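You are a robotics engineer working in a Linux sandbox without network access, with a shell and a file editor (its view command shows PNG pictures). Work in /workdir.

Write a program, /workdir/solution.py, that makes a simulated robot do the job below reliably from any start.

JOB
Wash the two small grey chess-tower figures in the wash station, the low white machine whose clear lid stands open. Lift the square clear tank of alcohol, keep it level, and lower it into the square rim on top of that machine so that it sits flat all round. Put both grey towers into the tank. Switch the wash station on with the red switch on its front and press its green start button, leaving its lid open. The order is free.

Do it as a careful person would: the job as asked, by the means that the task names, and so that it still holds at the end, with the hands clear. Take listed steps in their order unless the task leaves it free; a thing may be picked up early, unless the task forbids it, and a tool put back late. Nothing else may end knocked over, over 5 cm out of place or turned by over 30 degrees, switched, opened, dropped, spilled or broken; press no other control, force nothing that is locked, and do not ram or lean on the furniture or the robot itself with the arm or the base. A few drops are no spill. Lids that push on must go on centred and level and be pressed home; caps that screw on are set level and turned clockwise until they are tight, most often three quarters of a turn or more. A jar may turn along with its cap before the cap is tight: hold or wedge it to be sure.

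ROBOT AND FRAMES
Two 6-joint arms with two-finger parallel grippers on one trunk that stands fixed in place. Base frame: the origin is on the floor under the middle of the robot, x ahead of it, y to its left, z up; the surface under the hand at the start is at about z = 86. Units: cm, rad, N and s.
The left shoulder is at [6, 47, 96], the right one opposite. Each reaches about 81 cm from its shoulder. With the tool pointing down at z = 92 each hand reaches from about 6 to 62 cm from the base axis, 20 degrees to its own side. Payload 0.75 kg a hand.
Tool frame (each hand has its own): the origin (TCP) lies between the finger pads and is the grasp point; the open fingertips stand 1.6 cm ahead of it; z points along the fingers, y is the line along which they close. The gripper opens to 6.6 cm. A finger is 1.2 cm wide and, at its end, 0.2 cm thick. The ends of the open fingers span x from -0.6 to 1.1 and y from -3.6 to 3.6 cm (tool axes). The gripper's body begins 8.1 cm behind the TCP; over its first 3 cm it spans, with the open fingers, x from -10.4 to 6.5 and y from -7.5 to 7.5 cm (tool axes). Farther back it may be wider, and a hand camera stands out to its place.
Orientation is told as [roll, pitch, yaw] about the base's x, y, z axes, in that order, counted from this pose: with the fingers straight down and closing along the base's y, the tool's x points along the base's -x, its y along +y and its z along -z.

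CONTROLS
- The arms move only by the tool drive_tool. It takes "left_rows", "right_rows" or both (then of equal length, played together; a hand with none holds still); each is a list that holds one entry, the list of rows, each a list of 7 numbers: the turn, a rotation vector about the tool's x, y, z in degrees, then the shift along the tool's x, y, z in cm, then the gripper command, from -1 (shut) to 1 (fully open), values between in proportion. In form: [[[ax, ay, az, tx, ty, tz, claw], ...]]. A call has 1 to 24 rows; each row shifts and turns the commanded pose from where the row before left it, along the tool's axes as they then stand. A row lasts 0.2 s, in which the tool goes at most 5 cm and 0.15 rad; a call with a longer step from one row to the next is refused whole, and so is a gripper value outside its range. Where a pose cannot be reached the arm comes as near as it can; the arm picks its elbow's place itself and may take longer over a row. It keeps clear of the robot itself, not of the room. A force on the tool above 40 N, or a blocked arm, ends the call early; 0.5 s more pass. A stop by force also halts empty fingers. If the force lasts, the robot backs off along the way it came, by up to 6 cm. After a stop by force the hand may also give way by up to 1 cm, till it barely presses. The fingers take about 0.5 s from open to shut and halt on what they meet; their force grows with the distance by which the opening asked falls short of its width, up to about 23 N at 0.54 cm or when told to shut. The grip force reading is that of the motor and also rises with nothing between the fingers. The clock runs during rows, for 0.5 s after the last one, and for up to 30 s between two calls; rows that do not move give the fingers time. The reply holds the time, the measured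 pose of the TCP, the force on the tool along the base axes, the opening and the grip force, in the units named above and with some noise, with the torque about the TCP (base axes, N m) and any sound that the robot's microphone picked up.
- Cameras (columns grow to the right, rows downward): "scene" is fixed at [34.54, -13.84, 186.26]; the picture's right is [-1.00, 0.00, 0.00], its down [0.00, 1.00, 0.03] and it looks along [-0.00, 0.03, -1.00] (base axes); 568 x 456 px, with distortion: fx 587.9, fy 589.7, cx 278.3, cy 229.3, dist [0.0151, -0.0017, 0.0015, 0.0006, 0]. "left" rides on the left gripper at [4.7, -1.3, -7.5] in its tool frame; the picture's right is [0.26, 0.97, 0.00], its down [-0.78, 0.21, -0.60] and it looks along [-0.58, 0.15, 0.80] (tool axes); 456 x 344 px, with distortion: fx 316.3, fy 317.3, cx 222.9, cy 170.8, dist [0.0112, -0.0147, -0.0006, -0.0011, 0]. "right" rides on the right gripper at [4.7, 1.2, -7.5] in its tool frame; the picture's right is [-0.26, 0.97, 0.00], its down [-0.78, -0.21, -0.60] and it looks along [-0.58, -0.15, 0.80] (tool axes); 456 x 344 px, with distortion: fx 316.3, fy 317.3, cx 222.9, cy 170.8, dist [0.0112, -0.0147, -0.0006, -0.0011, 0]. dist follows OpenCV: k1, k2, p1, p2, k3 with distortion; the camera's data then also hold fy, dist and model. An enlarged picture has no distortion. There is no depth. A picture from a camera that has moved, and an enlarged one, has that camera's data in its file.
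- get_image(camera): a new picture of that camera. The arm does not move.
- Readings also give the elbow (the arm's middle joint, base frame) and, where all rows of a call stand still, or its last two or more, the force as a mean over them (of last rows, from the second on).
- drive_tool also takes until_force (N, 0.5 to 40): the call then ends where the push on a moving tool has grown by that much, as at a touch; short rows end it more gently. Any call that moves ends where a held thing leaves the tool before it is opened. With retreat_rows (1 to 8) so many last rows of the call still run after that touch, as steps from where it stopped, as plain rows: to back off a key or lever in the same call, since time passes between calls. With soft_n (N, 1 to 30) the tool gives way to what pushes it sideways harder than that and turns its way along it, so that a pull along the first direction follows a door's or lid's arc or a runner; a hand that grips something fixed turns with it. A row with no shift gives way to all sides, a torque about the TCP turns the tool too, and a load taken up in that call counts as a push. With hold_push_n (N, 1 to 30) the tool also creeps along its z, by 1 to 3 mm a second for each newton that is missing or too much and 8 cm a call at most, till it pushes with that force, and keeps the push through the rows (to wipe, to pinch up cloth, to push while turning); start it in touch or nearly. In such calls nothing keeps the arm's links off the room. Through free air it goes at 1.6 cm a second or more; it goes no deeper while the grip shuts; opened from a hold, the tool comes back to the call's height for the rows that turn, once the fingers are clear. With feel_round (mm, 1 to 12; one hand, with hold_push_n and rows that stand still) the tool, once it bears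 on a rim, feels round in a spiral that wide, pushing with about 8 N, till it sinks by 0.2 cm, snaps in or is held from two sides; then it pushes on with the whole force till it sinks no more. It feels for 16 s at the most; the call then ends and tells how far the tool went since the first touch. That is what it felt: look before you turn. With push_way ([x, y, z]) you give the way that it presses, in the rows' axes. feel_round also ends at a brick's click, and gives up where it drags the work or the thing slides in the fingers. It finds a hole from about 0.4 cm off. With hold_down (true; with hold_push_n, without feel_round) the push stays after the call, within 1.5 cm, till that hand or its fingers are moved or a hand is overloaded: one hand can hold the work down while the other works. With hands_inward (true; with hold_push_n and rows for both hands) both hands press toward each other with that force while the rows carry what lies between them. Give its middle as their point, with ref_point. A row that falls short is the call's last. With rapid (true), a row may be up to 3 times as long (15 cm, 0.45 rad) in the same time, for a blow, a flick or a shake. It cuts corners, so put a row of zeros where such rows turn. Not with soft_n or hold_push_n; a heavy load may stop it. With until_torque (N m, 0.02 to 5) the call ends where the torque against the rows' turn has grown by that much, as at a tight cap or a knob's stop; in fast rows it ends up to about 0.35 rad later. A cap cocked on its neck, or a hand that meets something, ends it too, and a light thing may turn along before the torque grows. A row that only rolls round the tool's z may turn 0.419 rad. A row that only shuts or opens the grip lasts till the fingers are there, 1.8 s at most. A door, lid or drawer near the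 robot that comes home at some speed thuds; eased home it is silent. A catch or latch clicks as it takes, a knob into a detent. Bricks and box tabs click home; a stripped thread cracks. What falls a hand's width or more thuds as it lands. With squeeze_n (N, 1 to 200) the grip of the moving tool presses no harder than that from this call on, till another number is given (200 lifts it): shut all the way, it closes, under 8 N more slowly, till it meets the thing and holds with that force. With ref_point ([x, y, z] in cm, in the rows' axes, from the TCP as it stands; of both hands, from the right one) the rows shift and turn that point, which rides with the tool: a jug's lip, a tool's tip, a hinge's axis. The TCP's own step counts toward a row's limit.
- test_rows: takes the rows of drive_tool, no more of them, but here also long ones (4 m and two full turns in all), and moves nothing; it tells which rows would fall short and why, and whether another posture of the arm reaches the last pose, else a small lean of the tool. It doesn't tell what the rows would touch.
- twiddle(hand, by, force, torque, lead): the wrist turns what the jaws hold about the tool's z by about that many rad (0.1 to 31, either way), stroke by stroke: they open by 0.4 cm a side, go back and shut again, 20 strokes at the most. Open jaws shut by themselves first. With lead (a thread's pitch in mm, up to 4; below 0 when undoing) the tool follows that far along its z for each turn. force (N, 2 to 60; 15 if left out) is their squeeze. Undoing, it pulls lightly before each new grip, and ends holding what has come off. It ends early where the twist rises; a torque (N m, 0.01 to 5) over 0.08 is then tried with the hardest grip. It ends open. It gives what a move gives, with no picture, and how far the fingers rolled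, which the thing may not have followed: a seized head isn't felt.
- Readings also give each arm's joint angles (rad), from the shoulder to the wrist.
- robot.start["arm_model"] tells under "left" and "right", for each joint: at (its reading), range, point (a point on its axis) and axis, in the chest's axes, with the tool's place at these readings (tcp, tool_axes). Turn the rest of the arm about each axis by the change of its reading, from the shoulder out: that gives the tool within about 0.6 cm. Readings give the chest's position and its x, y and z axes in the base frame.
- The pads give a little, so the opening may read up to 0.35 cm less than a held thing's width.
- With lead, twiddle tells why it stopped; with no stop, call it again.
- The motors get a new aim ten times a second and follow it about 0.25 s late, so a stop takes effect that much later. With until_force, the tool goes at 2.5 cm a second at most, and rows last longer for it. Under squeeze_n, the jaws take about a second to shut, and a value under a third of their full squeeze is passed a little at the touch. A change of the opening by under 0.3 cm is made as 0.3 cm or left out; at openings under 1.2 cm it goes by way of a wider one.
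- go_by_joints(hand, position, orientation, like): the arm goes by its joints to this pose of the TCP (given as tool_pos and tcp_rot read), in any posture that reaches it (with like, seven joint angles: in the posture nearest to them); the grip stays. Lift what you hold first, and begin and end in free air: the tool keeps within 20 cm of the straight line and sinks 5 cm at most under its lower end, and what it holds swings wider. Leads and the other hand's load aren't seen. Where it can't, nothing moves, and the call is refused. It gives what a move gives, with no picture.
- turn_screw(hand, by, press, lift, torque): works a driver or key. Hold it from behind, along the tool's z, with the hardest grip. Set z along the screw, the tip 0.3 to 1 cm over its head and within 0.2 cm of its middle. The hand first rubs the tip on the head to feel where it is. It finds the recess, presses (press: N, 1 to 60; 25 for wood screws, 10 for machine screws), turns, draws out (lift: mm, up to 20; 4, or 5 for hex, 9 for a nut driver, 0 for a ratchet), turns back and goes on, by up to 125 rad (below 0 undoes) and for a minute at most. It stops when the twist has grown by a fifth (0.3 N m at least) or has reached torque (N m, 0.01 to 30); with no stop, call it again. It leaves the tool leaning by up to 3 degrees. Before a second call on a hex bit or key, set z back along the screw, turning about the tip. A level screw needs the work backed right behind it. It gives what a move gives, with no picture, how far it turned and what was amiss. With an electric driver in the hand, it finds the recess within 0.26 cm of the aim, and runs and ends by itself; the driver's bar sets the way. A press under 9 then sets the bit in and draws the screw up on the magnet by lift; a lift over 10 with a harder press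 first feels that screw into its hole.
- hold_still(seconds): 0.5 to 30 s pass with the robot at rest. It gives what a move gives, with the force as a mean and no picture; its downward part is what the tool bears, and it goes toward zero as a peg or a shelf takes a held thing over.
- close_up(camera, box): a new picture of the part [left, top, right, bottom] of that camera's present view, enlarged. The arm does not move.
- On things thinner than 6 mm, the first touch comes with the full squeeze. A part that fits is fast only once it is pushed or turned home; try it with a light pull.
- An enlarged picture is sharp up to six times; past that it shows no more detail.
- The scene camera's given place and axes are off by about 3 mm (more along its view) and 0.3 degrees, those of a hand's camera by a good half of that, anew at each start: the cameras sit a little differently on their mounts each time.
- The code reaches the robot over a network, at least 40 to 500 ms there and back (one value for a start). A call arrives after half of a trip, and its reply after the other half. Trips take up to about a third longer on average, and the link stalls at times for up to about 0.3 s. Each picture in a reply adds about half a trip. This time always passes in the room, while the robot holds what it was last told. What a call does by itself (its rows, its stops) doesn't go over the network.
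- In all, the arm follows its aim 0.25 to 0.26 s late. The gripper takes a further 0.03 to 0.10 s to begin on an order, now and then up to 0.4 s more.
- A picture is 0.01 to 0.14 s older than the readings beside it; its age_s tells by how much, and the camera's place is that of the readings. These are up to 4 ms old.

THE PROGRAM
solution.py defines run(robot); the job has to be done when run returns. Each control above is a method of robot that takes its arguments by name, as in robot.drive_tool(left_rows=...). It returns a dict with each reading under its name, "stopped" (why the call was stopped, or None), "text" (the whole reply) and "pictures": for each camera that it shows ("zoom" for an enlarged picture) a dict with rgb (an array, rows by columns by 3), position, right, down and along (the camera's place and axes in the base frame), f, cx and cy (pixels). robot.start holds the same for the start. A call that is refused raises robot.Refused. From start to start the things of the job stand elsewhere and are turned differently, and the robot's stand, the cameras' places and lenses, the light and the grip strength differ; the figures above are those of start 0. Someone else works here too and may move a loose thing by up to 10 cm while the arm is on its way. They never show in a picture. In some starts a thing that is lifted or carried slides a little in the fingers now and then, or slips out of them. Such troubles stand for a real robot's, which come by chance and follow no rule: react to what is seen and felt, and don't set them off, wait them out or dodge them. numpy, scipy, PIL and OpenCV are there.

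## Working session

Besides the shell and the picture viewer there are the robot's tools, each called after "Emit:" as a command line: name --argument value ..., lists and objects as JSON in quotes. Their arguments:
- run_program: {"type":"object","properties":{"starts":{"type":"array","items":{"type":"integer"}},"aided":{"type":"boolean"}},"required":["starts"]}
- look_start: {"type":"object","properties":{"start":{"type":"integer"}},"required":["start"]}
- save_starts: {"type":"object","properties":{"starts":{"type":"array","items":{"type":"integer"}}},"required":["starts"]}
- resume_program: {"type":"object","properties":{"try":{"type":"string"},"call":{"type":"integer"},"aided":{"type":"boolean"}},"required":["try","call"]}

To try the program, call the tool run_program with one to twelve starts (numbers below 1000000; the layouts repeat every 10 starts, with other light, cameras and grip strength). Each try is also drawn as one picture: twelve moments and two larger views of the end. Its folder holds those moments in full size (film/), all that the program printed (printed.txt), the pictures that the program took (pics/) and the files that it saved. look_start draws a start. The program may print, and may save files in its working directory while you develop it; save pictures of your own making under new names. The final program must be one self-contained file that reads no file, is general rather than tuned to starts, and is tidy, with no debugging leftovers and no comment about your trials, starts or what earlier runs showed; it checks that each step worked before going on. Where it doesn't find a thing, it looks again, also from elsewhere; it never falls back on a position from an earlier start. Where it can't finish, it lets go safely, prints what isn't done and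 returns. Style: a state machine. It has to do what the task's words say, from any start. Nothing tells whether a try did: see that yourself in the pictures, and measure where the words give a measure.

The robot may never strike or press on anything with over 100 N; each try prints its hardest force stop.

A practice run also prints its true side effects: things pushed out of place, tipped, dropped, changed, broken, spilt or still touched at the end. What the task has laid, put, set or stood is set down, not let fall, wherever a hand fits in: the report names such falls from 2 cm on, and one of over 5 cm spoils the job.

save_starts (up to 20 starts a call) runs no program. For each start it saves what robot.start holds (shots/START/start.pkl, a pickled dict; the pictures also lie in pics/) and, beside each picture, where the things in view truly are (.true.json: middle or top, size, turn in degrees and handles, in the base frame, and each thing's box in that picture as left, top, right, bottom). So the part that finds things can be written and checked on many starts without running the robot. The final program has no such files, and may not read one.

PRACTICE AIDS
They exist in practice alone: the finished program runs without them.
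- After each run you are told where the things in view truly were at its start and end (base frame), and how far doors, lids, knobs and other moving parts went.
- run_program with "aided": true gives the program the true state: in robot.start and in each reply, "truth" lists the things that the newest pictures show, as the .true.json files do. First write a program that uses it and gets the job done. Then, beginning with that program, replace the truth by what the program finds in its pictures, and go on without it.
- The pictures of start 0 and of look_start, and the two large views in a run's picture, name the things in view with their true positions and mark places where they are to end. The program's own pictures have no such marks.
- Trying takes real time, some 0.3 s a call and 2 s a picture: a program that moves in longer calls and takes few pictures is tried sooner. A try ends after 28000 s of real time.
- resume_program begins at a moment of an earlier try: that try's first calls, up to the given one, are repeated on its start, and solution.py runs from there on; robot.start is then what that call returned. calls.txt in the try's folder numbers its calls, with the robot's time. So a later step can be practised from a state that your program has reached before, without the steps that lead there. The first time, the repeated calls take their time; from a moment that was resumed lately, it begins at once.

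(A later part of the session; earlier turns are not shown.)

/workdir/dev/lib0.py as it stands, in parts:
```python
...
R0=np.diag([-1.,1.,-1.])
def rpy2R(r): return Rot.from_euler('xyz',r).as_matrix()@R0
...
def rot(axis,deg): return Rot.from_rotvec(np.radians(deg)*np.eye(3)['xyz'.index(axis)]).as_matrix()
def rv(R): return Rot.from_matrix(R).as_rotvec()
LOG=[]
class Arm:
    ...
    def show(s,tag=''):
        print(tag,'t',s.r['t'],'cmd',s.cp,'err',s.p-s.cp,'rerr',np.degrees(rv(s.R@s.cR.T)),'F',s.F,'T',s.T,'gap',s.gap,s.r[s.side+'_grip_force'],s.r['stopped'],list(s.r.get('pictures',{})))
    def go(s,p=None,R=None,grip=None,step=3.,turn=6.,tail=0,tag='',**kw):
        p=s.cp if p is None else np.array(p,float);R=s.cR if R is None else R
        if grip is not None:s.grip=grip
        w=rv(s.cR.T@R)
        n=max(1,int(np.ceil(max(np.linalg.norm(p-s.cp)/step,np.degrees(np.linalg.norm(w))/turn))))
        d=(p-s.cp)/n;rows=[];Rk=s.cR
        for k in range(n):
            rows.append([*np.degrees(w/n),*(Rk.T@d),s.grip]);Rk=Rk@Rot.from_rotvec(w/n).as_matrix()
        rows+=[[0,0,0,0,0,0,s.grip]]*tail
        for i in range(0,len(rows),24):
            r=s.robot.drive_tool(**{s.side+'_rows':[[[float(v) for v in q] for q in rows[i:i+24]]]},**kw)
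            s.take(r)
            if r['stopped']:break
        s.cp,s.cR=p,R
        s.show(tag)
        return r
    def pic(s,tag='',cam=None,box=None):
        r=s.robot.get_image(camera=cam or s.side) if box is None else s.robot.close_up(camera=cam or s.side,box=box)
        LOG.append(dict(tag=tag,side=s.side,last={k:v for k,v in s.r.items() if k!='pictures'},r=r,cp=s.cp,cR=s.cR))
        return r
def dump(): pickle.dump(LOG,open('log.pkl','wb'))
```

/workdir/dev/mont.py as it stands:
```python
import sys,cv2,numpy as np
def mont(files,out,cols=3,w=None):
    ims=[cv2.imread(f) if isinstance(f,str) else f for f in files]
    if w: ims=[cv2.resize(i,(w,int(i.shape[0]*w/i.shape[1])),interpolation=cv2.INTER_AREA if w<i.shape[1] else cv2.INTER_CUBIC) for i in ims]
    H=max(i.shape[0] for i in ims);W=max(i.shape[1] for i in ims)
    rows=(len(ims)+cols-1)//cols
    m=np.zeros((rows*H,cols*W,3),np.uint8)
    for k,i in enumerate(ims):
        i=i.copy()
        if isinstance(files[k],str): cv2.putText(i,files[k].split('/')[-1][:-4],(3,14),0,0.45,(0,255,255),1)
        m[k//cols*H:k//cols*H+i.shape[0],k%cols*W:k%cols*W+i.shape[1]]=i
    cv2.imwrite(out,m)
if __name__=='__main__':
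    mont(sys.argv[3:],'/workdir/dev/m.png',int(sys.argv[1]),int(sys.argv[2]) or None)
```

```bash
cd /workdir && head -32 runs/003_start0/printed.txt | cut -c1-400; ls runs/003_start0 runs/003_start0/pics | head -50;  python3 dev/mont.py 4 456 $(ls runs/003_start0/pics/*.png | tail -12)
```

```text
zero t 0.9 cmd [ 28.27 -21.26 114.71] err [-0.04 -0.04  0.01] rerr [-0.11  0.11  0.  ] F [-5.2 -7.5 -9. ] T [ 0.32 -0.25  0.  ] gap 6.61 0.1 None []
t: 0.9
left_tool_pos: [27.76, 8.42, 114.6]
left_tcp_rot: [0.014, 0.009, 0.0]
left_contact_force: [-11.4, 19.5, -17.1]
left_mean force: [-10.97, 19.1, -17.88]
left_ft_torque: [-0.24, -0.17, -0.01]
left_finger_gap: 6.61
left_grip_force: 0.1
left_joint angles: [1.056, 0.433, 0.0, 0.658, 0.002, 2.066, 1.056]
left_elbow: [14.89, 31.29, 120.7]
right_tool_pos: [28.23, -21.3, 114.72]
right_tcp_rot: [-0.009, 0.011, 0.0]
right_contact_force: [-5.2, -7.5, -9.0]
right_mean force: [-5.53, -6.84, -9.33]
right_ft_torque: [0.32, -0.25, 0.0]
right_finger_gap: 6.61
right_grip_force: 0.1
right_joint angles: [0.855, -0.014, 0.0, 1.293, 0.003, 1.876, 0.855]
right_elbow: [9.61, -42.8, 126.11]
right joints allow a turn about the tool's z of: [2.094, -3.84]
chest position: [-0.01, -0.0, 96.0]
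chest axes: [[1.0, 0.0, 0.0], [0.0, 1.0, 0.0], [0.0, 0.0, 1.0]] dict_keys(['stopped', 'text', 't', 'left_tool_pos', 'left_tcp_rot', 'left_contact_force', 'left_mean force', 'left_ft_torque', 'left_finger_gap', 'left_grip_force', 'left_joint angles', 'left_elbow', 'right_tool_pos', 'right_tcp_rot', 'right_contact_force', 'right_mean force', 'right_ft_torque', 'right_finger_gap', 'right_grip_force',
zero t 2.0 cmd [ 28.27 -21.26 114.71] err [-0.03 -0.04  0.03] rerr [-0.11  0.11  0.  ] F [-5.  -6.1 -7.9] T [ 0.29 -0.22 -0.04] gap 6.61 0.0 None []
zero t 3.7 cmd [ 28.27 -21.26 114.71] err [-0.03 -0.03  0.05] rerr [-0.11  0.11  0.  ] F [-4.1 -5.5 -6.9] T [ 0.27 -0.2   0.02] gap 6.61 0.1 None []
taken dict_keys(['stopped', 'text', 'taken', 'truth', 'pictures'])
up2 t 5.4 cmd [ 28.27 -21.26 116.71] err [-0.13 -0.17  0.14] rerr [ 0.11 -0.11 -0.  ] F [ -7.9 -10.9 -12.8] T [ 0.28 -0.18  0.02] gap 6.61 0.1 None []
down2 t 6.5 cmd [ 28.27 -21.26 114.71] err [ 0.21  0.26 -0.15] rerr [-0.52  0.46  0.01] F [ 7.7 10.6  9.6] T [-0.28  0.24 -0.01] gap 6.61 0.1 None []
x.2 t 7.5 cmd [ 28.47 -21.26 114.71] err [ 0.06  0.2  -0.3 ] rerr [-0.63  0.46  0.01] F [6.3 8.7 7. ] T [-0.1   0.1  -0.03] gap 6.61 0.1 None []
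x.2 t 8.7 cmd [ 28.67 -21.26 114.71] err [-0.04  0.12 -0.29] rerr [-0.63  0.46  0.01] F [1.1 1.5 0.2] T [-0.02  0.07 -0.04] gap 6.61 0.1 None []
x.2 t 9.7 cmd [ 28.87 -21.26 114.71] err [-0.14  0.01 -0.29] rerr [-0.52  0.46  0.01] F [-2.8 -1.9 -4.4] T [-0.02 -0.01 -0.06] gap 6.61 0.0 None []
x.2 t 10.8 cmd [ 29.07 -21.26 114.71] err [-0.23 -0.07 -0.28] rerr [-0.52  0.46 -0.11] F [-2.3 -0.3 -2.7] T [-0.14  0.17 -0.05] gap 6.61 0.1 None []
runs/003_start0:
calls.txt
film
film.png
log.pkl
pics
printed.txt
solution.py

runs/003_start0/pics:
000_left.json
000_left.png
000_right.json
000_right.png
000_scene.json
000_scene.png
004_right.json
004_right.png
019_right.json
019_right.png
021_right.json
021_right.png
023_right.json
023_right.png
026_right.json
026_right.png
028_right.json
028_right.png
032_right.json
032_right.png
033_scene.json
033_scene.png
035_right.json
035_right.png
036_scene.json
036_scene.png
039_right.json
039_right.png
040_scene.json
040_scene.png
```

View /workdir/dev/m.png

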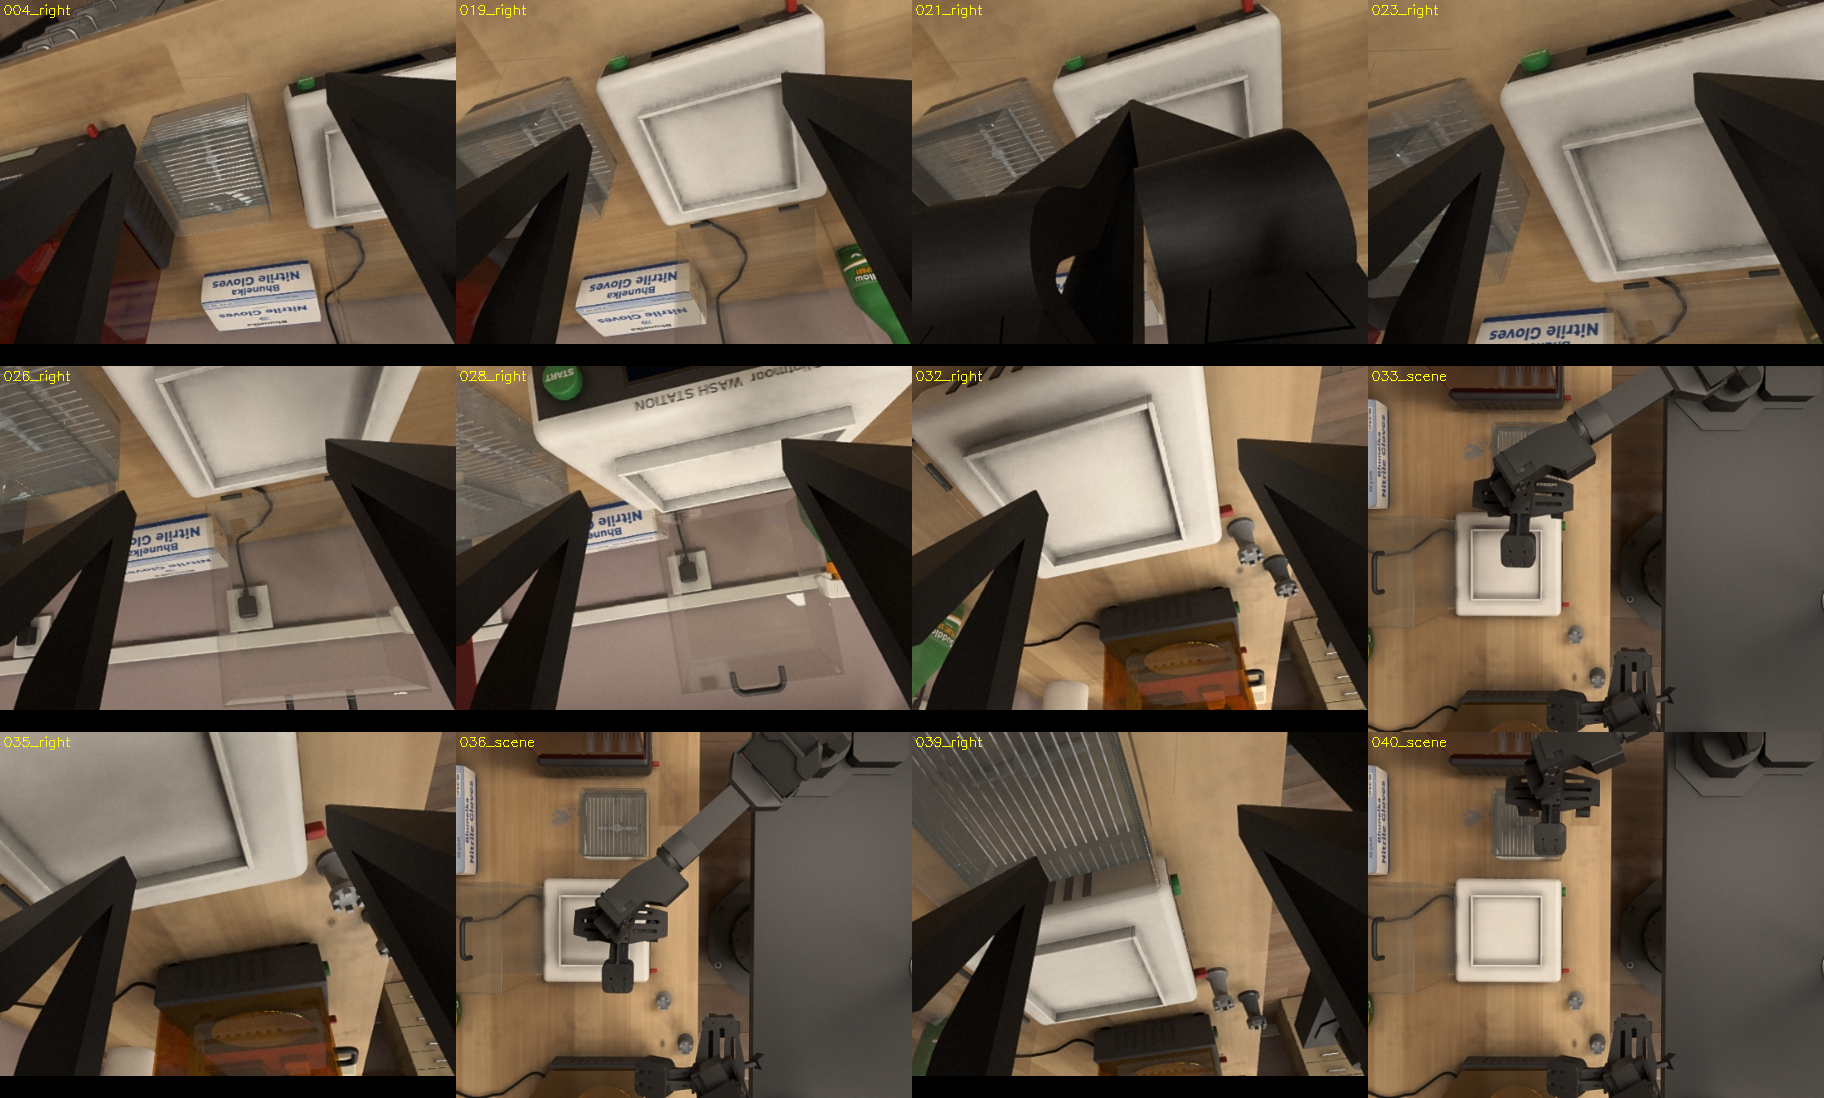

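```bash
cd /workdir && cat > dev/v0.py <<'EOF'
import pickle,cv2,numpy as np,sys
sys.path.insert(0,'/workdir/dev')
from mont import mont
def proj(p,X):
    d=np.asarray(X,float)-p['position'];z=d@p['along'];x=d@p['right']/z;y=d@p['down']/z
    if 'dist' in p:
        k1,k2,p1,p2,k3=p['dist'];r=x*x+y*y;g=1+k1*r+k2*r*r
        x,y=x*g+2*p1*x*y+p2*(r+2*x*x),y*g+p1*(r+2*y*y)+2*p2*x*y
    return np.stack([p['cx']+p['f']*x,p['cy']+p.get('fy',p['f'])*y],-1)
def sq(c,h,z,hy=None):
    hy=hy or h
    return np.array([[c[0]-h,c[1]-hy,z],[c[0]+h,c[1]-hy,z],[c[0]+h,c[1]+hy,z],[c[0]-h,c[1]+hy,z]])
def draw(im,p,P,col,s=1):
    cv2.polylines(im,[np.round(((proj(p,P)+.5)*s-.5)*16).astype(np.int32)],True,col,1,cv2.LINE_AA,4)
if __name__=='__main__':
  L=pickle.load(open('runs/003_start0/log.pkl','rb'));out=[]
  for l in L:
    p=l['r']['pictures'].get('right')
    if p is None or l['tag']=='shut':continue
    im=p['rgb'][:,:,::-1].copy()
    draw(im,p,sq((51,-8),7.03,93.2),(0,0,255));draw(im,p,sq((47,-29),6.5,96),(255,0,0))
    for X in [(39.5,-15.9,89.1),(39.2,.4,89.1),l['last']['right_tool_pos']]:cv2.circle(im,tuple(np.int32(proj(p,X))),3,(255,255,0))
    out.append(im)
  mont(out,'dev/m.png',4)
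EOF
python3 dev/v0.py
```

```text
(no output)
```

View /workdir/dev/m.png

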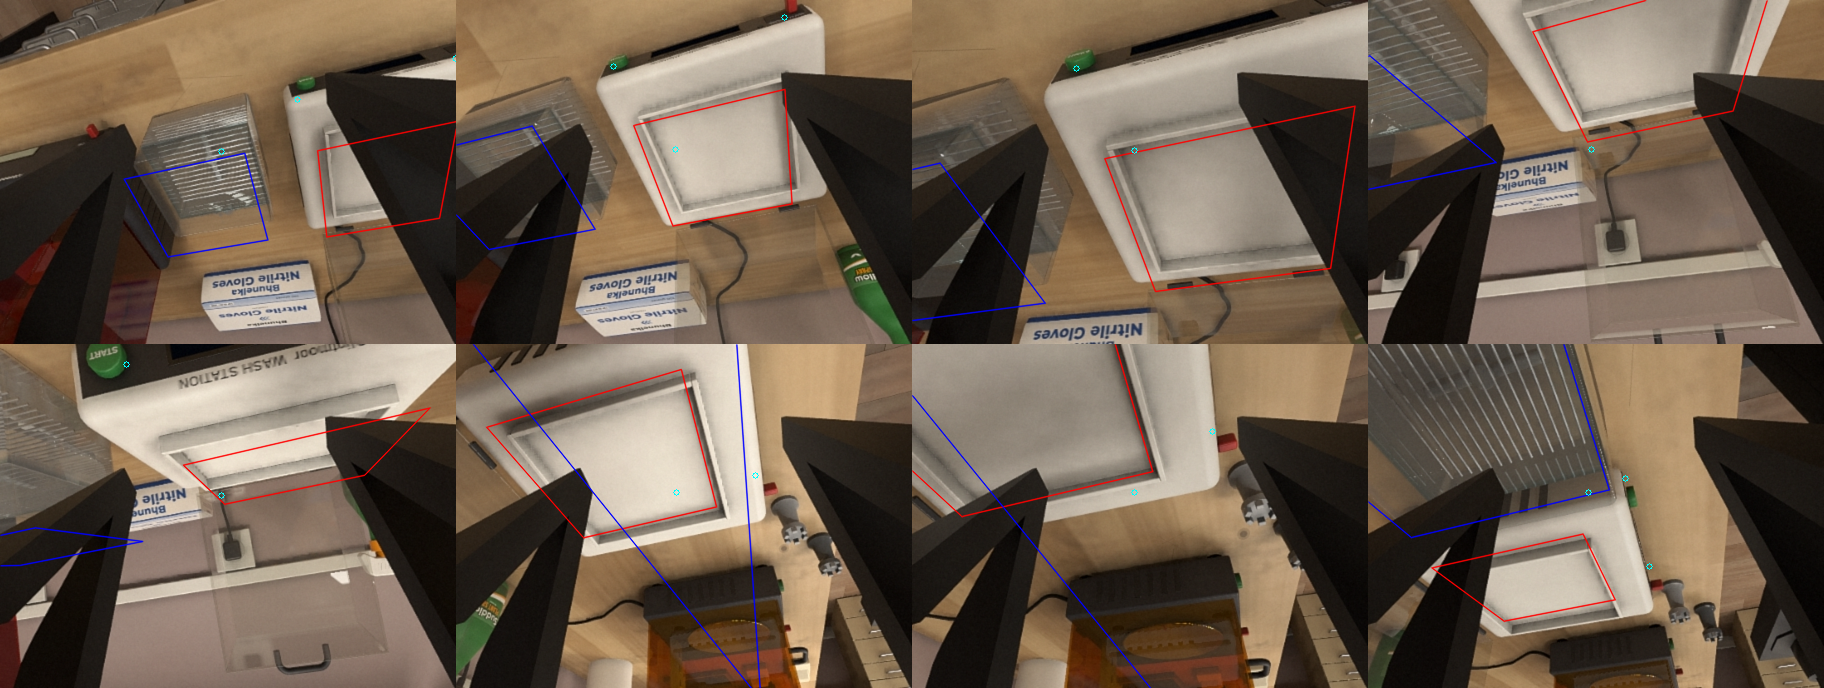

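```bash
cd /workdir && python3 - <<'EOF'
s=open('dev/lib0.py').read()
s=s.replace("        s.show(tag)\n","        MOV.append(dict(tag=tag,side=s.side,cp=s.cp,cR=s.cR,n=n,tail=tail,r={k:v for k,v in r.items() if k not in('pictures','truth')}))\n        if tag:s.show(tag)\n")
s=s.replace("LOG=[]","LOG=[];MOV=[]").replace("def dump(): pickle.dump(LOG,open('log.pkl','wb'))","def dump(robot): pickle.dump(dict(LOG=LOG,MOV=MOV,start=robot.start),open('log.pkl','wb'))")
open('dev/lib0.py','w').write(s)
EOF
cat > dev/e2.py <<'EOF'
def run(robot):
    a=Arm(robot,'right');b=Arm(robot,'left')
    T={t['name']:t for t in robot.start['truth']}
    c=np.array(T['wash station']['centre']);c[2]=0
    rng=np.random.default_rng(1)
    def small(h,n):
        p0,Q=h.cp,h.cR
        for k in range(n):
            h.go(p0+rng.uniform(-1.5,1.5,3),Rot.from_rotvec(rng.normal(size=3)*.03).as_matrix()@Q,step=1,turn=2,tail=int(k%2)*2)
    for off,R in [([-15,0,112],R0),([-11,-3,104],R0),([-18,-3,110],rot('y',-15)@R0),([-20,2,100],rot('y',-25)@R0),([-14,-8,110],rot('z',30)@R0),
                  ([-6.5,-10,108],rot('x',15)@rot('z',90)@R0),([-4.5,-5,106],rot('x',15)@rot('z',90)@R0),([-8.5,-17,108],rot('x',15)@rot('z',90)@R0),([-10.5,-19,102],rot('x',15)@rot('z',90)@R0)]:
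        a.go(c+off,R);a.pic();small(a,4);a.pic()
    a.go(c+[-12,-15,112]);a.go([25,-35,115],R0)
    b.go([28,20,118]);b.go(c+[-18,16,112],rot('z',-45)@R0)
    for off,R in [([-15,14,108],rot('z',-45)@R0),([-10,14,110],rot('z',-55)@R0),([-18,10,104],rot('z',-30)@rot('y',-15)@R0),([-15,5,112],rot('z',-20)@rot('y',-10)@R0),([-5,13,112],rot('z',-80)@rot('y',-15)@R0)]:
        b.go(c+off,R);b.pic();small(b,4);b.pic()
    dump(robot)
EOF
cat dev/lib0.py dev/e2.py > solution.py
```

```text
(no output)
```

Emit:
run_program --starts '[0,4,7]' --aided true

```text
start 0: the program ran to its end; ended at 144 s after 102 calls; force stops 0; side effects: none; picture: runs/004_start0/film.png
truly, at the start (base frame, cm): wash tank middle [47.0, -29.0, 91.0], turned 180.0 degrees; wash station tank seat top [51.0, -8.0, 92.0], turned -90.0 degrees; sticky tower figure middle [32.7, 16.0, 88.6], turned 27.0 degrees; washed tower figure middle [37.3, 6.9, 88.6], turned -24.0 degrees; wash station power switch middle [39.4, 0.4, 89.1], slid to 0.0 (shut 0.0, open 1.4); wash station start button middle [39.8, -15.9, 89.1], slid to -0.0 (shut 0.0, open 0.3); uv chamber start button middle [39.1, 21.6, 89.1], slid to -0.0 (shut 0.0, open 0.3); uv chamber lid middle [49.9, 30.0, 101.7], turned to -0.0 degrees (shut 0.0, open 92.0); resin printer power switch middle [39.1, -42.1, 89.1], slid to 0.0 (shut 0.0, open 1.4); wash station middle [51.0, -8.0, 89.6], turned -90.0 degrees; resin printer lid middle [50.9, -50.5, 108.3], turned to -0.0 degrees (shut 0.0, open 92.0); uv chamber middle [50.0, 30.0, 96.0], turned -90.0 degrees; uv chamber power switch middle [38.7, 38.9, 89.1], slid to 0.0 (shut 0.0, open 1.4); wash station lid middle [68.8, -8.0, 102.9], turned to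 92.0 degrees (shut 0.0, open 92.0)
truly, at the end (base frame, cm): wash tank middle [47.0, -29.0, 91.0], turned 180.0 degrees; wash station tank seat top [51.0, -8.0, 92.0], turned -90.0 degrees; sticky tower figure middle [32.7, 16.0, 88.6], turned 27.0 degrees; washed tower figure middle [37.3, 6.9, 88.6], turned -24.0 degrees; wash station power switch middle [39.4, 0.4, 89.1], slid to 0.0 (shut 0.0, open 1.4); wash station start button middle [39.8, -15.9, 89.1], slid to -0.0 (shut 0.0, open 0.3); wash station middle [51.0, -8.0, 89.6], turned -90.0 degrees; uv chamber lid middle [49.9, 30.0, 101.7], turned to -0.0 degrees (shut 0.0, open 92.0); uv chamber middle [50.0, 30.0, 96.0], turned -90.0 degrees; resin printer power switch middle [39.1, -42.1, 89.1], slid to 0.0 (shut 0.0, open 1.4); resin printer lid middle [50.9, -50.5, 108.3], turned to -0.0 degrees (shut 0.0, open 92.0); wash station lid middle [68.8, -8.0, 102.9], turned to 92.0 degrees (shut 0.0, open 92.0); resin printer middle [51.0, -55.0, 101.0], turned -90.0 degrees; resin printer print button middle [39.6, -67.4, 89.1], slid to -0.0 (shut 0.0, open 0.3); small spray bottle middle [83.0, 10.0, 97.2], turned -90.0 degrees
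truly, parts that move: wash station power switch slides from 0 (shut) to 14 (open) mm: 0 at the start, 0 to 0 on the way, 0 at the end; wash station start button slides from 0 (shut) to 3 (open) mm: -0 at the start, -0 to -0 on the way, -0 at the end; uv chamber start button slides from 0 (shut) to 3 (open) mm: -0 at the start, -0 to -0 on the way, -0 at the end; uv chamber lid turns from 0 (shut) to 92 (open) degrees: -0 at the start, -0 to -0 on the way, -0 at the end; resin printer power switch slides from 0 (shut) to 14 (open) mm: 0 at the start, 0 to 0 on the way, 0 at the end; resin printer lid turns from 0 (shut) to 92 (open) degrees: -0 at the start, -0 to -0 on the way, -0 at the end; uv chamber power switch slides from 0 (shut) to 14 (open) mm: 0 at the start, 0 to 0 on the way, 0 at the end; wash station lid turns from 0 (shut) to 92 (open) degrees: 92 at the start, 92 to 92 on the way, 92 at the end

start 4: the program ran to its end; ended at 126 s after 102 calls; force stops 0; side effects: none; picture: runs/004_start4/film.png
truly, at the start (base frame, cm): wash tank middle [47.0, -29.0, 91.0], turned 180.0 degrees; wash station tank seat top [51.0, -8.0, 92.0], turned -90.0 degrees; sticky tower figure middle [31.9, -3.3, 88.6], turned -113.0 degrees; washed tower figure middle [51.8, 8.5, 88.6], turned 52.0 degrees; wash station power switch middle [39.4, 0.4, 89.1], slid to 0.0 (shut 0.0, open 1.4); wash station start button middle [39.8, -15.9, 89.1], slid to -0.0 (shut 0.0, open 0.3); uv chamber start button middle [39.1, 21.6, 89.1], slid to -0.0 (shut 0.0, open 0.3); uv chamber lid middle [49.9, 30.0, 101.7], turned to -0.0 degrees (shut 0.0, open 92.0); wash station middle [51.0, -8.0, 89.6], turned -90.0 degrees; resin printer power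 switch middle [39.1, -42.1, 89.1], slid to 0.0 (shut 0.0, open 1.4); resin printer lid middle [50.9, -50.5, 108.3], turned to -0.0 degrees (shut 0.0, open 92.0); uv chamber middle [50.0, 30.0, 96.0], turned -90.0 degrees; wash station lid middle [68.8, -8.0, 102.9], turned to 92.0 degrees (shut 0.0, open 92.0); uv chamber power switch middle [38.7, 38.9, 89.1], slid to 0.0 (shut 0.0, open 1.4)
truly, at the end (base frame, cm): wash tank middle [47.0, -29.0, 91.0], turned 180.0 degrees; wash station tank seat top [51.0, -8.0, 92.0], turned -90.0 degrees; sticky tower figure middle [31.9, -3.3, 88.6], turned -113.0 degrees; washed tower figure middle [51.8, 8.5, 88.6], turned 52.0 degrees; wash station power switch middle [39.4, 0.4, 89.1], slid to 0.0 (shut 0.0, open 1.4); wash station start button middle [39.8, -15.9, 89.1], slid to -0.0 (shut 0.0, open 0.3); wash station middle [51.0, -8.0, 89.6], turned -90.0 degrees; uv chamber lid middle [49.9, 30.0, 101.7], turned to -0.0 degrees (shut 0.0, open 92.0); uv chamber middle [50.0, 30.0, 96.0], turned -90.0 degrees; resin printer power switch middle [39.1, -42.1, 89.1], slid to 0.0 (shut 0.0, open 1.4); resin printer lid middle [50.9, -50.5, 108.3], turned to -0.0 degrees (shut 0.0, open 92.0); wash station lid middle [68.8, -8.0, 102.9], turned to 92.0 degrees (shut 0.0, open 92.0); uv chamber power switch middle [38.7, 38.9, 89.1], slid to 0.0 (shut 0.0, open 1.4); resin printer middle [51.0, -55.0, 101.0], turned -90.0 degrees; resin printer print button middle [39.6, -67.4, 89.1], slid to -0.0 (shut 0.0, open 0.3); second small spray bottle trigger middle [83.0, 13.0, 104.0], turned to -0.0 degrees (shut 0.0, open 20.0)
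truly, parts that move: wash station power switch slides from 0 (shut) to 14 (open) mm: 0 at the start, 0 to 0 on the way, 0 at the end; wash station start button slides from 0 (shut) to 3 (open) mm: -0 at the start, -0 to -0 on the way, -0 at the end; uv chamber start button slides from 0 (shut) to 3 (open) mm: -0 at the start, -0 to -0 on the way, -0 at the end; uv chamber lid turns from 0 (shut) to 92 (open) degrees: -0 at the start, -0 to -0 on the way, -0 at the end; resin printer power switch slides from 0 (shut) to 14 (open) mm: 0 at the start, 0 to 0 on the way, 0 at the end; resin printer lid turns from 0 (shut) to 92 (open) degrees: -0 at the start, -0 to -0 on the way, -0 at the end; wash station lid turns from 0 (shut) to 92 (open) degrees: 92 at the start, 92 to 92 on the way, 92 at the end; uv chamber power switch slides from 0 (shut) to 14 (open) mm: 0 at the start, 0 to 0 on the way, 0 at the end

start 7: the program ran to its end; ended at 105 s after 102 calls; force stops 0; side effects: none; picture: runs/004_start7/film.png
truly, at the start (base frame, cm): wash tank middle [47.0, -29.0, 91.0], turned -180.0 degrees; wash station tank seat top [51.0, -8.0, 92.0], turned -90.0 degrees; sticky tower figure middle [32.0, -4.5, 88.6], turned -164.0 degrees; washed tower figure middle [36.0, 14.8, 88.6], turned 7.0 degrees; wash station power switch middle [39.4, 0.4, 89.1], slid to 0.0 (shut 0.0, open 1.4); wash station start button middle [39.8, -15.9, 89.1], slid to -0.0 (shut 0.0, open 0.3); uv chamber start button middle [39.1, 21.6, 89.1], slid to -0.0 (shut 0.0, open 0.3); uv chamber lid middle [49.8, 30.0, 101.7], turned to -0.0 degrees (shut 0.0, open 92.0); resin printer power switch middle [39.1, -42.1, 89.1], slid to 0.0 (shut 0.0, open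 1.4); wash station middle [51.0, -8.0, 89.6], turned -90.0 degrees; resin printer lid middle [50.9, -50.5, 108.3], turned to -0.0 degrees (shut 0.0, open 92.0); uv chamber middle [50.0, 30.0, 96.0], turned -90.0 degrees; uv chamber power switch middle [38.6, 38.9, 89.1], slid to 0.0 (shut 0.0, open 1.4); wash station lid middle [68.8, -8.0, 102.9], turned to 92.0 degrees (shut 0.0, open 92.0)
truly, at the end (base frame, cm): wash tank middle [47.0, -29.0, 91.0], turned -180.0 degrees; wash station tank seat top [51.0, -8.0, 92.0], turned -90.0 degrees; sticky tower figure middle [32.0, -4.5, 88.6], turned -164.0 degrees; wash station power switch middle [39.4, 0.4, 89.1], slid to 0.0 (shut 0.0, open 1.4); wash station start button middle [39.8, -15.9, 89.1], slid to -0.0 (shut 0.0, open 0.3); uv chamber start button middle [39.1, 21.6, 89.1], slid to -0.0 (shut 0.0, open 0.3); wash station middle [51.0, -8.0, 89.6], turned -90.0 degrees; uv chamber lid middle [49.8, 30.0, 101.7], turned to -0.0 degrees (shut 0.0, open 92.0); uv chamber middle [50.0, 30.0, 96.0], turned -90.0 degrees; resin printer power switch middle [39.1, -42.1, 89.1], slid to 0.0 (shut 0.0, open 1.4); resin printer lid middle [50.9, -50.5, 108.3], turned to -0.0 degrees (shut 0.0, open 92.0); wash station lid middle [68.8, -8.0, 102.9], turned to 92.0 degrees (shut 0.0, open 92.0); resin printer middle [51.0, -55.0, 101.0], turned -90.0 degrees; resin printer print button middle [39.6, -67.4, 89.1], slid to -0.0 (shut 0.0, open 0.3)
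truly, parts that move: wash station power switch slides from 0 (shut) to 14 (open) mm: 0 at the start, 0 to 0 on the way, 0 at the end; wash station start button slides from 0 (shut) to 3 (open) mm: -0 at the start, -0 to -0 on the way, -0 at the end; uv chamber start button slides from 0 (shut) to 3 (open) mm: -0 at the start, -0 to -0 on the way, -0 at the end; uv chamber lid turns from 0 (shut) to 92 (open) degrees: -0 at the start, -0 to -0 on the way, -0 at the end; resin printer power switch slides from 0 (shut) to 14 (open) mm: 0 at the start, 0 to 0 on the way, 0 at the end; resin printer lid turns from 0 (shut) to 92 (open) degrees: -0 at the start, -0 to -0 on the way, -0 at the end; uv chamber power switch slides from 0 (shut) to 14 (open) mm: 0 at the start, 0 to 0 on the way, 0 at the end; wash station lid turns from 0 (shut) to 92 (open) degrees: 92 at the start, 92 to 92 on the way, 92 at the end
```

```bash
cd /workdir && cat > dev/kin0.py <<'EOF'
import sys;sys.path.insert(0,'/workdir/dev')
from lib0 import *
J=[0,1,3,4,5,6]
class Kin:
    def __init__(s,start,side):
        m=start['arm_model'][side];C=np.array(start['chest axes']).T;o=np.array(start['chest position'])
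        s.q0=np.array(m['at'])[J];s.pt=np.array(m['point'])[J]@C.T+o;s.ax=np.array(m['axis'])[J]@C.T;s.ax/=np.linalg.norm(s.ax,axis=1)[:,None]
        s.p0=C@m['tcp']+o;s.R0=Rot.from_matrix(C@np.array(m['tool_axes']).T).as_matrix()
    def fk(s,q,full=False):
        R=np.eye(3);t=np.zeros(3);A=[];P=[]
        for a,p,d in zip(s.ax,s.pt,q-s.q0):
            A.append(R@a);P.append(R@p+t)
            Q=Rot.from_rotvec(a*d).as_matrix();t=R@(p-Q@p)+t;R=R@Q
        p=R@s.p0+t;A=np.array(A);P=np.array(P)
        Jm=np.vstack([np.cross(A,p-P).T,A.T])
        return (p,R@s.R0,Jm,A,P) if full else (p,R@s.R0,Jm)
    def ik(s,p,R,q):
        q=np.array(q,float)
        for _ in range(30):
            a,B,Jm=s.fk(q);e=np.r_[p-a,rv(R@B.T)]
            dq=np.linalg.solve(Jm,e);q+=dq*min(1,.3/np.abs(dq).max())
            if np.abs(dq).max()<1e-6:break
        return q
EOF
cat > dev/a1.py <<'EOF'
from kin0 import *
from PIL import Image,ImageDraw
img=Image.new('RGB',(1800,1200),'white');dr=ImageDraw.Draw(img)
for ri,(run,side) in enumerate([('004_start0','right'),('004_start4','right'),('004_start7','right'),('004_start0','left')]):
    D=pickle.load(open(f'/workdir/runs/{run}/log.pkl','rb'));K=Kin(D['start'],side);qp=K.q0;rows=[];fe=[]
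    for m in D['MOV']:
        if m['side']!=side:continue
        r=m['r'];q=np.array(r[side+'_joint angles'])[J]
        p,R,_=K.fk(q);fe.append(np.r_[p-r[side+'_tool_pos'],np.degrees(rv(R@rpy2R(r[side+'_tcp_rot']).T))])
        qc=K.ik(m['cp'],m['cR'],q)
        rows.append(np.r_[q-qp,qc-q,m['tail']]);qp=q
    print(run,side,'fk err',np.abs(fe).max(0));rows=np.array(rows)
    for j in range(6):
        ox,oy=j*300+150,ri*300+150
        dr.line([ox-140,oy,ox+140,oy],'gray');dr.line([ox,oy-140,ox,oy+140],'gray')
        for k in(-3,-2,-1,1,2,3):dr.line([ox-140,oy-k*40,ox+140,oy-k*40],'#eee')
        for r in rows:
            x=ox+np.clip(r[j]*2000,-140,140);y=oy-r[6+j]*4000
            dr.ellipse([x-2,y-2,x+2,y+2],fill='red' if r[12] else 'blue')
img.save('/workdir/dev/m.png')
EOF
cd dev && python3 a1.py
```

```text
004_start0 right fk err [0.07 0.08 0.08 0.13 0.13 0.15]
004_start4 right fk err [0.08 0.09 0.09 0.16 0.14 0.17]
004_start7 right fk err [0.06 0.06 0.09 0.14 0.11 0.17]
004_start0 left fk err [0.08 0.07 0.07 0.11 0.09 0.16]
```

View /workdir/dev/m.png

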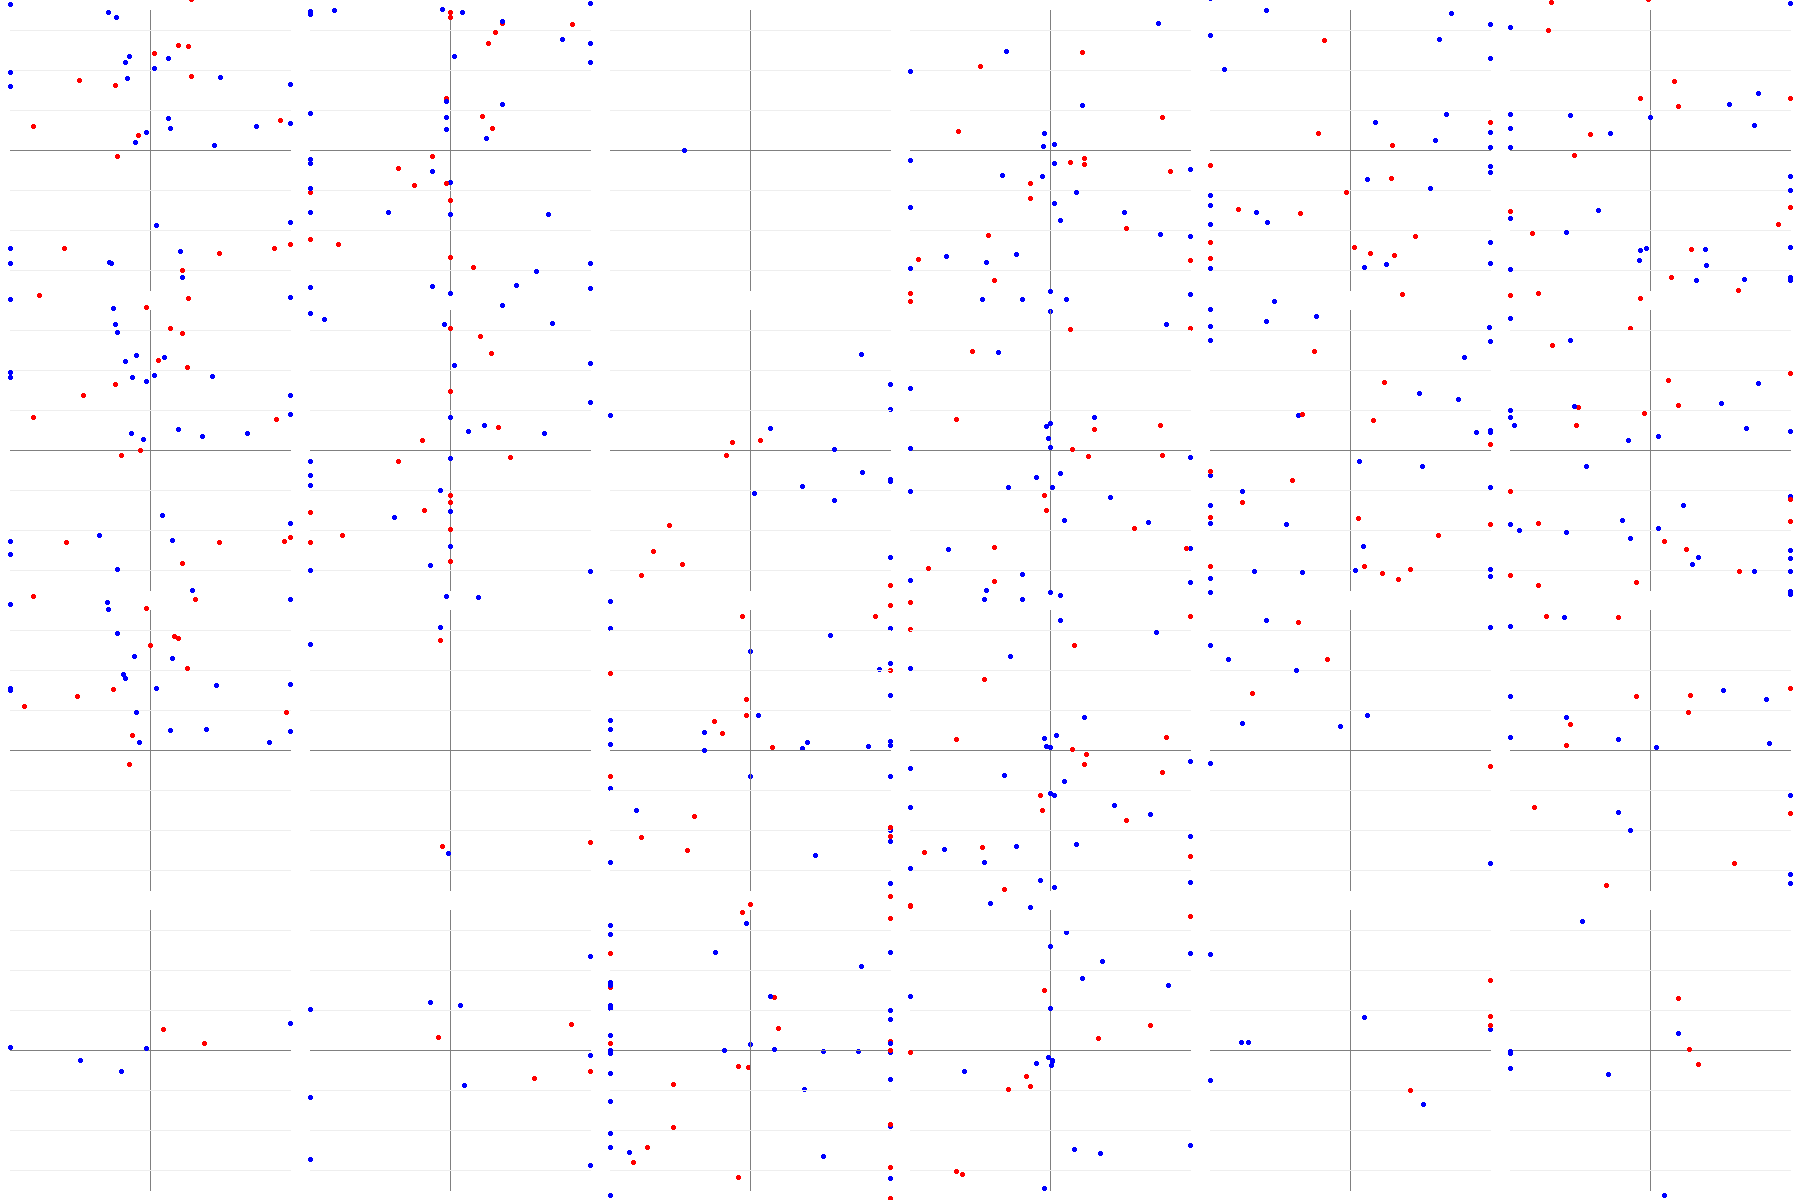

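```bash
cd /workdir/dev && cat > a2.py <<'EOF'
from kin0 import *
np.set_printoptions(precision=1,suppress=True,linewidth=200)
run,side='004_start0','right'
D=pickle.load(open(f'/workdir/runs/{run}/log.pkl','rb'));K=Kin(D['start'],side);qp=K.q0;pp=K.p0;cpp=K.p0
for m in D['MOV'][:34]:
    if m['side']!=side:continue
    r=m['r'];q=np.array(r[side+'_joint angles'])[J];p=np.array(r[side+'_tool_pos']);R=rpy2R(r[side+'_tcp_rot'])
    qc=K.ik(m['cp'],m['cR'],q)
    _,_,Jm=K.fk(q);tau=Jm.T@np.r_[np.array(r[side+'_contact_force'])/100,r[side+'_ft_torque']]
    print(m['n'],m['tail'],'dcmd',10*(m['cp']-cpp),'err',10*(p-m['cp']),np.degrees(rv(R@m['cR'].T)),'dq',np.int32(1000*(q-qp)),'qc-q',np.int32(1000*(qc-q)),'tau',tau[:3])
    qp=q;cpp=m['cp']
EOF
python3 a2.py
```

```text
6 0 dcmd [ 77.4 132.7 -27.2] err [-2.1 -7.2  1.5] [-0.1  0.1  0.1] dq [  53  700 -997   -3  288   52] qc-q [  5  40 -66   0  22   6] tau [-0.4  1.3  2.1]
2 0 dcmd [  0.4  13.5 -10.7] err [ -2.5 -19.   11.9] [ 2.4 -1.7 -0.5] dq [  2  15 -32   2  12   0] qc-q [20 41  0 -3  6  8] tau [ 0.1 -0.5  0.7]
3 2 dcmd [  9.5 -16.2  12.2] err [ -2.2 -15.   -5.1] [ 0.8 -0.4 -0.8] dq [ -35 -139  284   10 -163  -30] qc-q [  17  305 -600   -3  309    3] tau [-0.1 -2.7 -6.3]
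3 0 dcmd [-14.9  11.4  -7.4] err [ -0.5 -14.7  -4.6] [ 0.7 -0.4 -0.4] dq [ 35 -28  71   2 -49  54] qc-q [  18  273 -534    1  273   14] tau [-0.2 -2.6 -6.7]
3 2 dcmd [ -3.8 -15.8  13.4] err [ -1.6 -14.7  -2.4] [ 1.  -0.7 -1. ] dq [-17  -5 -48  17  89 -38] qc-q [  16   63 -100   -2   57   -1] tau [0.2 3.5 3. ]
4 0 dcmd [ 48.9 -22.9 -87.5] err [ -3.7 -13.1  -3.9] [ 0.7 -0.2 -0.8] dq [ -95  -86  454  -24 -389  -81] qc-q [  15   70 -128   -6   69    0] tau [ 0.  -1.2 -6.3]
2 0 dcmd [13.8  6.7  1.2] err [ -6.5 -17.1  10.5] [ 2.3 -1.6 -0.6] dq [ -11   32 -103   -4   48  -20] qc-q [  17  133 -193   -6  107    4] tau [0.4 3.4 6.8]
3 2 dcmd [-25.4  -3.    7.1] err [ -0.9 -15.8  -5.6] [ 0.7 -0.3 -0.9] dq [  2 -79 160  60 -88  -5] qc-q [  24   68 -130   -5   73   12] tau [-0.9 -1.2 -6. ]
3 0 dcmd [ 12.4  -4.9 -21.4] err [ -2.3 -15.8   3.7] [ 1.9 -0.7 -0.6] dq [  9  -2  40 -73 -56  39] qc-q [  22   84 -121  -14   72   11] tau [ 0.1 -1.4 -4.4]
2 2 dcmd [-8.1 11.4 13.4] err [ -4.7 -18.1  10.3] [ 2.1 -1.7 -0.5] dq [ 20  13 -89  17  86  14] qc-q [  18  117 -156   -3   87   10] tau [-0.2  2.7  6.6]
3 0 dcmd [-62.8 -10.2  59.7] err [ -2.5 -16.3  -4.5] [ 1.  -0.5 -0.6] dq [ 189 -253  246 -227 -100  167] qc-q [  16   74 -119   -2   64  -10] tau [ 0.7 -1.  -5.4]
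2 0 dcmd [9.6 5.5 8.6] err [ -8.8 -20.    6.2] [ 2.3 -1.8 -0.6] dq [  -2   30 -105   -3   77   -4] qc-q [   4  121 -159    4   85  -25] tau [-0.5  1.9  5.5]
3 2 dcmd [-22.1   5.2   2.2] err [ -3.6 -15.4  -3.1] [ 0.9 -0.7 -0.6] dq [ 65 -22  62 -46 -44  64] qc-q [   7   74 -116    4   58  -18] tau [ 0.9 -0.9 -5.5]
2 0 dcmd [-2.2 -6.3 -4.2] err [ -4.5 -15.9   0.4] [ 1.4 -1.6 -0.8] dq [-7 -1  0 16 35 -5] qc-q [   1   86 -125   11   69  -27] tau [-0.3  3.   4.1]
3 2 dcmd [19.   4.8  7.3] err [ -6.1 -18.    9. ] [ 2.3 -1.9 -0.7] dq [-58  26 -98  55  20 -58] qc-q [   5  108 -130    8   71  -20] tau [-0.7  1.8  5.7]
5 0 dcmd [ -24.2   40.8 -113.9] err [ -0.5 -16.1  14.1] [ 2.5 -1.6 -0.9] dq [ 173   30  373 -245 -415  312] qc-q [  6  84 -82  19  42 -31] tau [-0.1 -2.5 -2.3]
2 0 dcmd [ -2.3   2.7 -14.3] err [  0.6 -15.3  13.6] [ 2.6 -1.9 -0.6] dq [  9  11  42 -22 -54  84] qc-q [  7  82 -87  24  50 -31] tau [-0.  -2.  -2.3]
2 2 dcmd [13.9  2.1  6.6] err [ -3.1 -15.8  10.1] [ 2.3 -1.4 -1. ] dq [ -6  23 -40 -34  26 -10] qc-q [  3  81 -93  20  45 -44] tau [-1.3  0.9  4.9]
3 0 dcmd [-24.7   5.   -2.4] err [ -0.2 -12.3   7.6] [ 2.4 -2.1 -0.9] dq [ 32   0   2  53   5 -40] qc-q [  1  68 -85  31  55 -47] tau [ 0.5 -1.1 -2.6]
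3 2 dcmd [  3.5 -12.9  -4.8] err [ -1.3 -10.2   8.1] [ 2.1 -1.8 -0.4] dq [-16   0   5  16  32  44] qc-q [ -1  64 -72  24  47 -35] tau [ 1.  -1.3 -2.6]
7 0 dcmd [ 69.6 -96.9 114.8] err [ -9.8 -19.7   5.3] [ 2.2 -2.  -0.7] dq [ -433   -68  -338   434   489 -1140] qc-q [  19  121 -159   -4   90    5] tau [0.1 2.2 5.8]
1 0 dcmd [ 4.  -3.6  6.8] err [ -9.  -18.6   4.3] [ 2.2 -1.3 -0.6] dq [-12   2 -22   2  10 -40] qc-q [  21  110 -145  -13   77    8] tau [0.4 1.9 4.8]
3 2 dcmd [ -0.   12.9 -11.5] err [ -7.1 -20.6   7.1] [ 2.  -1.4 -0.5] dq [ 19  21  -2 -10 -26  89] qc-q [  25  110 -137   -8   69   12] tau [-0.4  1.4  5. ]
3 0 dcmd [-11.7 -16.6  -8.1] err [ -2.5 -14.   -3.1] [ 1.4 -0.6 -0.9] dq [-10 -26  99  13 -33 -76] qc-q [  23   64 -101  -10   59    8] tau [ 0.1 -1.2 -5.7]
2 2 dcmd [-3.4  3.6 10.4] err [ -2.5 -15.4  -7.4] [ 1.  -0.1 -0.4] dq [ 14 -10  -4 -10   0  11] qc-q [  26   64 -116  -12   64   17] tau [-0.4  2.8  2.1]
11 0 dcmd [ 86.1 -16.3 -17.6] err [ -6.4 -18.6   7.4] [ 2.1 -1.5 -1. ] dq [ -259    79   -76   243  -135 -1265] qc-q [  36   93 -119  -21   62   30] tau [0.8 2.1 5.9]
3 0 dcmd [10.2  6.8 -4. ] err [ -5.6 -19.8   8. ] [ 2.5 -1.9 -0.4] dq [ -24   81 -102   54   68   21] qc-q [  40  104 -142  -21   76   50] tau [1.4 1.9 6. ]
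3 2 dcmd [-19.1 -13.3  -1.5] err [ -2.8 -19.   -3.4] [ 1.6 -0.2 -0.9] dq [ 23 -98 177 -65 -98 -49] qc-q [  42   64 -108  -27   55   36] tau [-1.6 -0.2 -5.1]
3 0 dcmd [17.1 15.2 13.4] err [ -7.1 -20.8   8.6] [ 2.3 -1.3 -0.7] dq [  17   62 -173  -17   80   77] qc-q [  39  107 -144  -26   72   36] tau [0.8 2.1 5.9]
3 2 dcmd [ -8.2 -21.4  -8.1] err [ -3. -18.  -5.] [ 1.6 -0.1 -0.9] dq [ -63  -62  173   75  -92 -103] qc-q [  43   63 -113  -27   56   39] tau [-1.4 -0.6 -5.5]
3 0 dcmd [ 20.   62.7 -19.7] err [ -4.1 -20.9  10.9] [ 2.5 -1.3 -0.8] dq [ 107  187 -278  -51   56  118] qc-q [  39  115 -159  -26   83   39] tau [1.2 3.1 6.5]
2 0 dcmd [ 8.6 -6.1  8.1] err [ -5.6 -19.3  11.8] [ 2.2 -1.7 -0.2] dq [-16  20 -56   5  35  18] qc-q [  33  117 -165  -17   84   44] tau [1.5 2.6 6.2]
3 2 dcmd [-11.5   0.    2.3] err [ -0.9 -18.8   7.6] [ 2.1 -1.2 -1.1] dq [ 20   0  -2 -31  28 -51] qc-q [  37   95 -141  -21   76   29] tau [ 0.  -0.4 -0. ]
3 0 dcmd [13.2  2.8  3.8] err [ -4.8 -20.   10. ] [ 2.2 -1.7 -0.6] dq [ -20   49 -100   37   48   47] qc-q [  34  139 -213  -15  111   46] tau [1.8 3.2 6.6]
```

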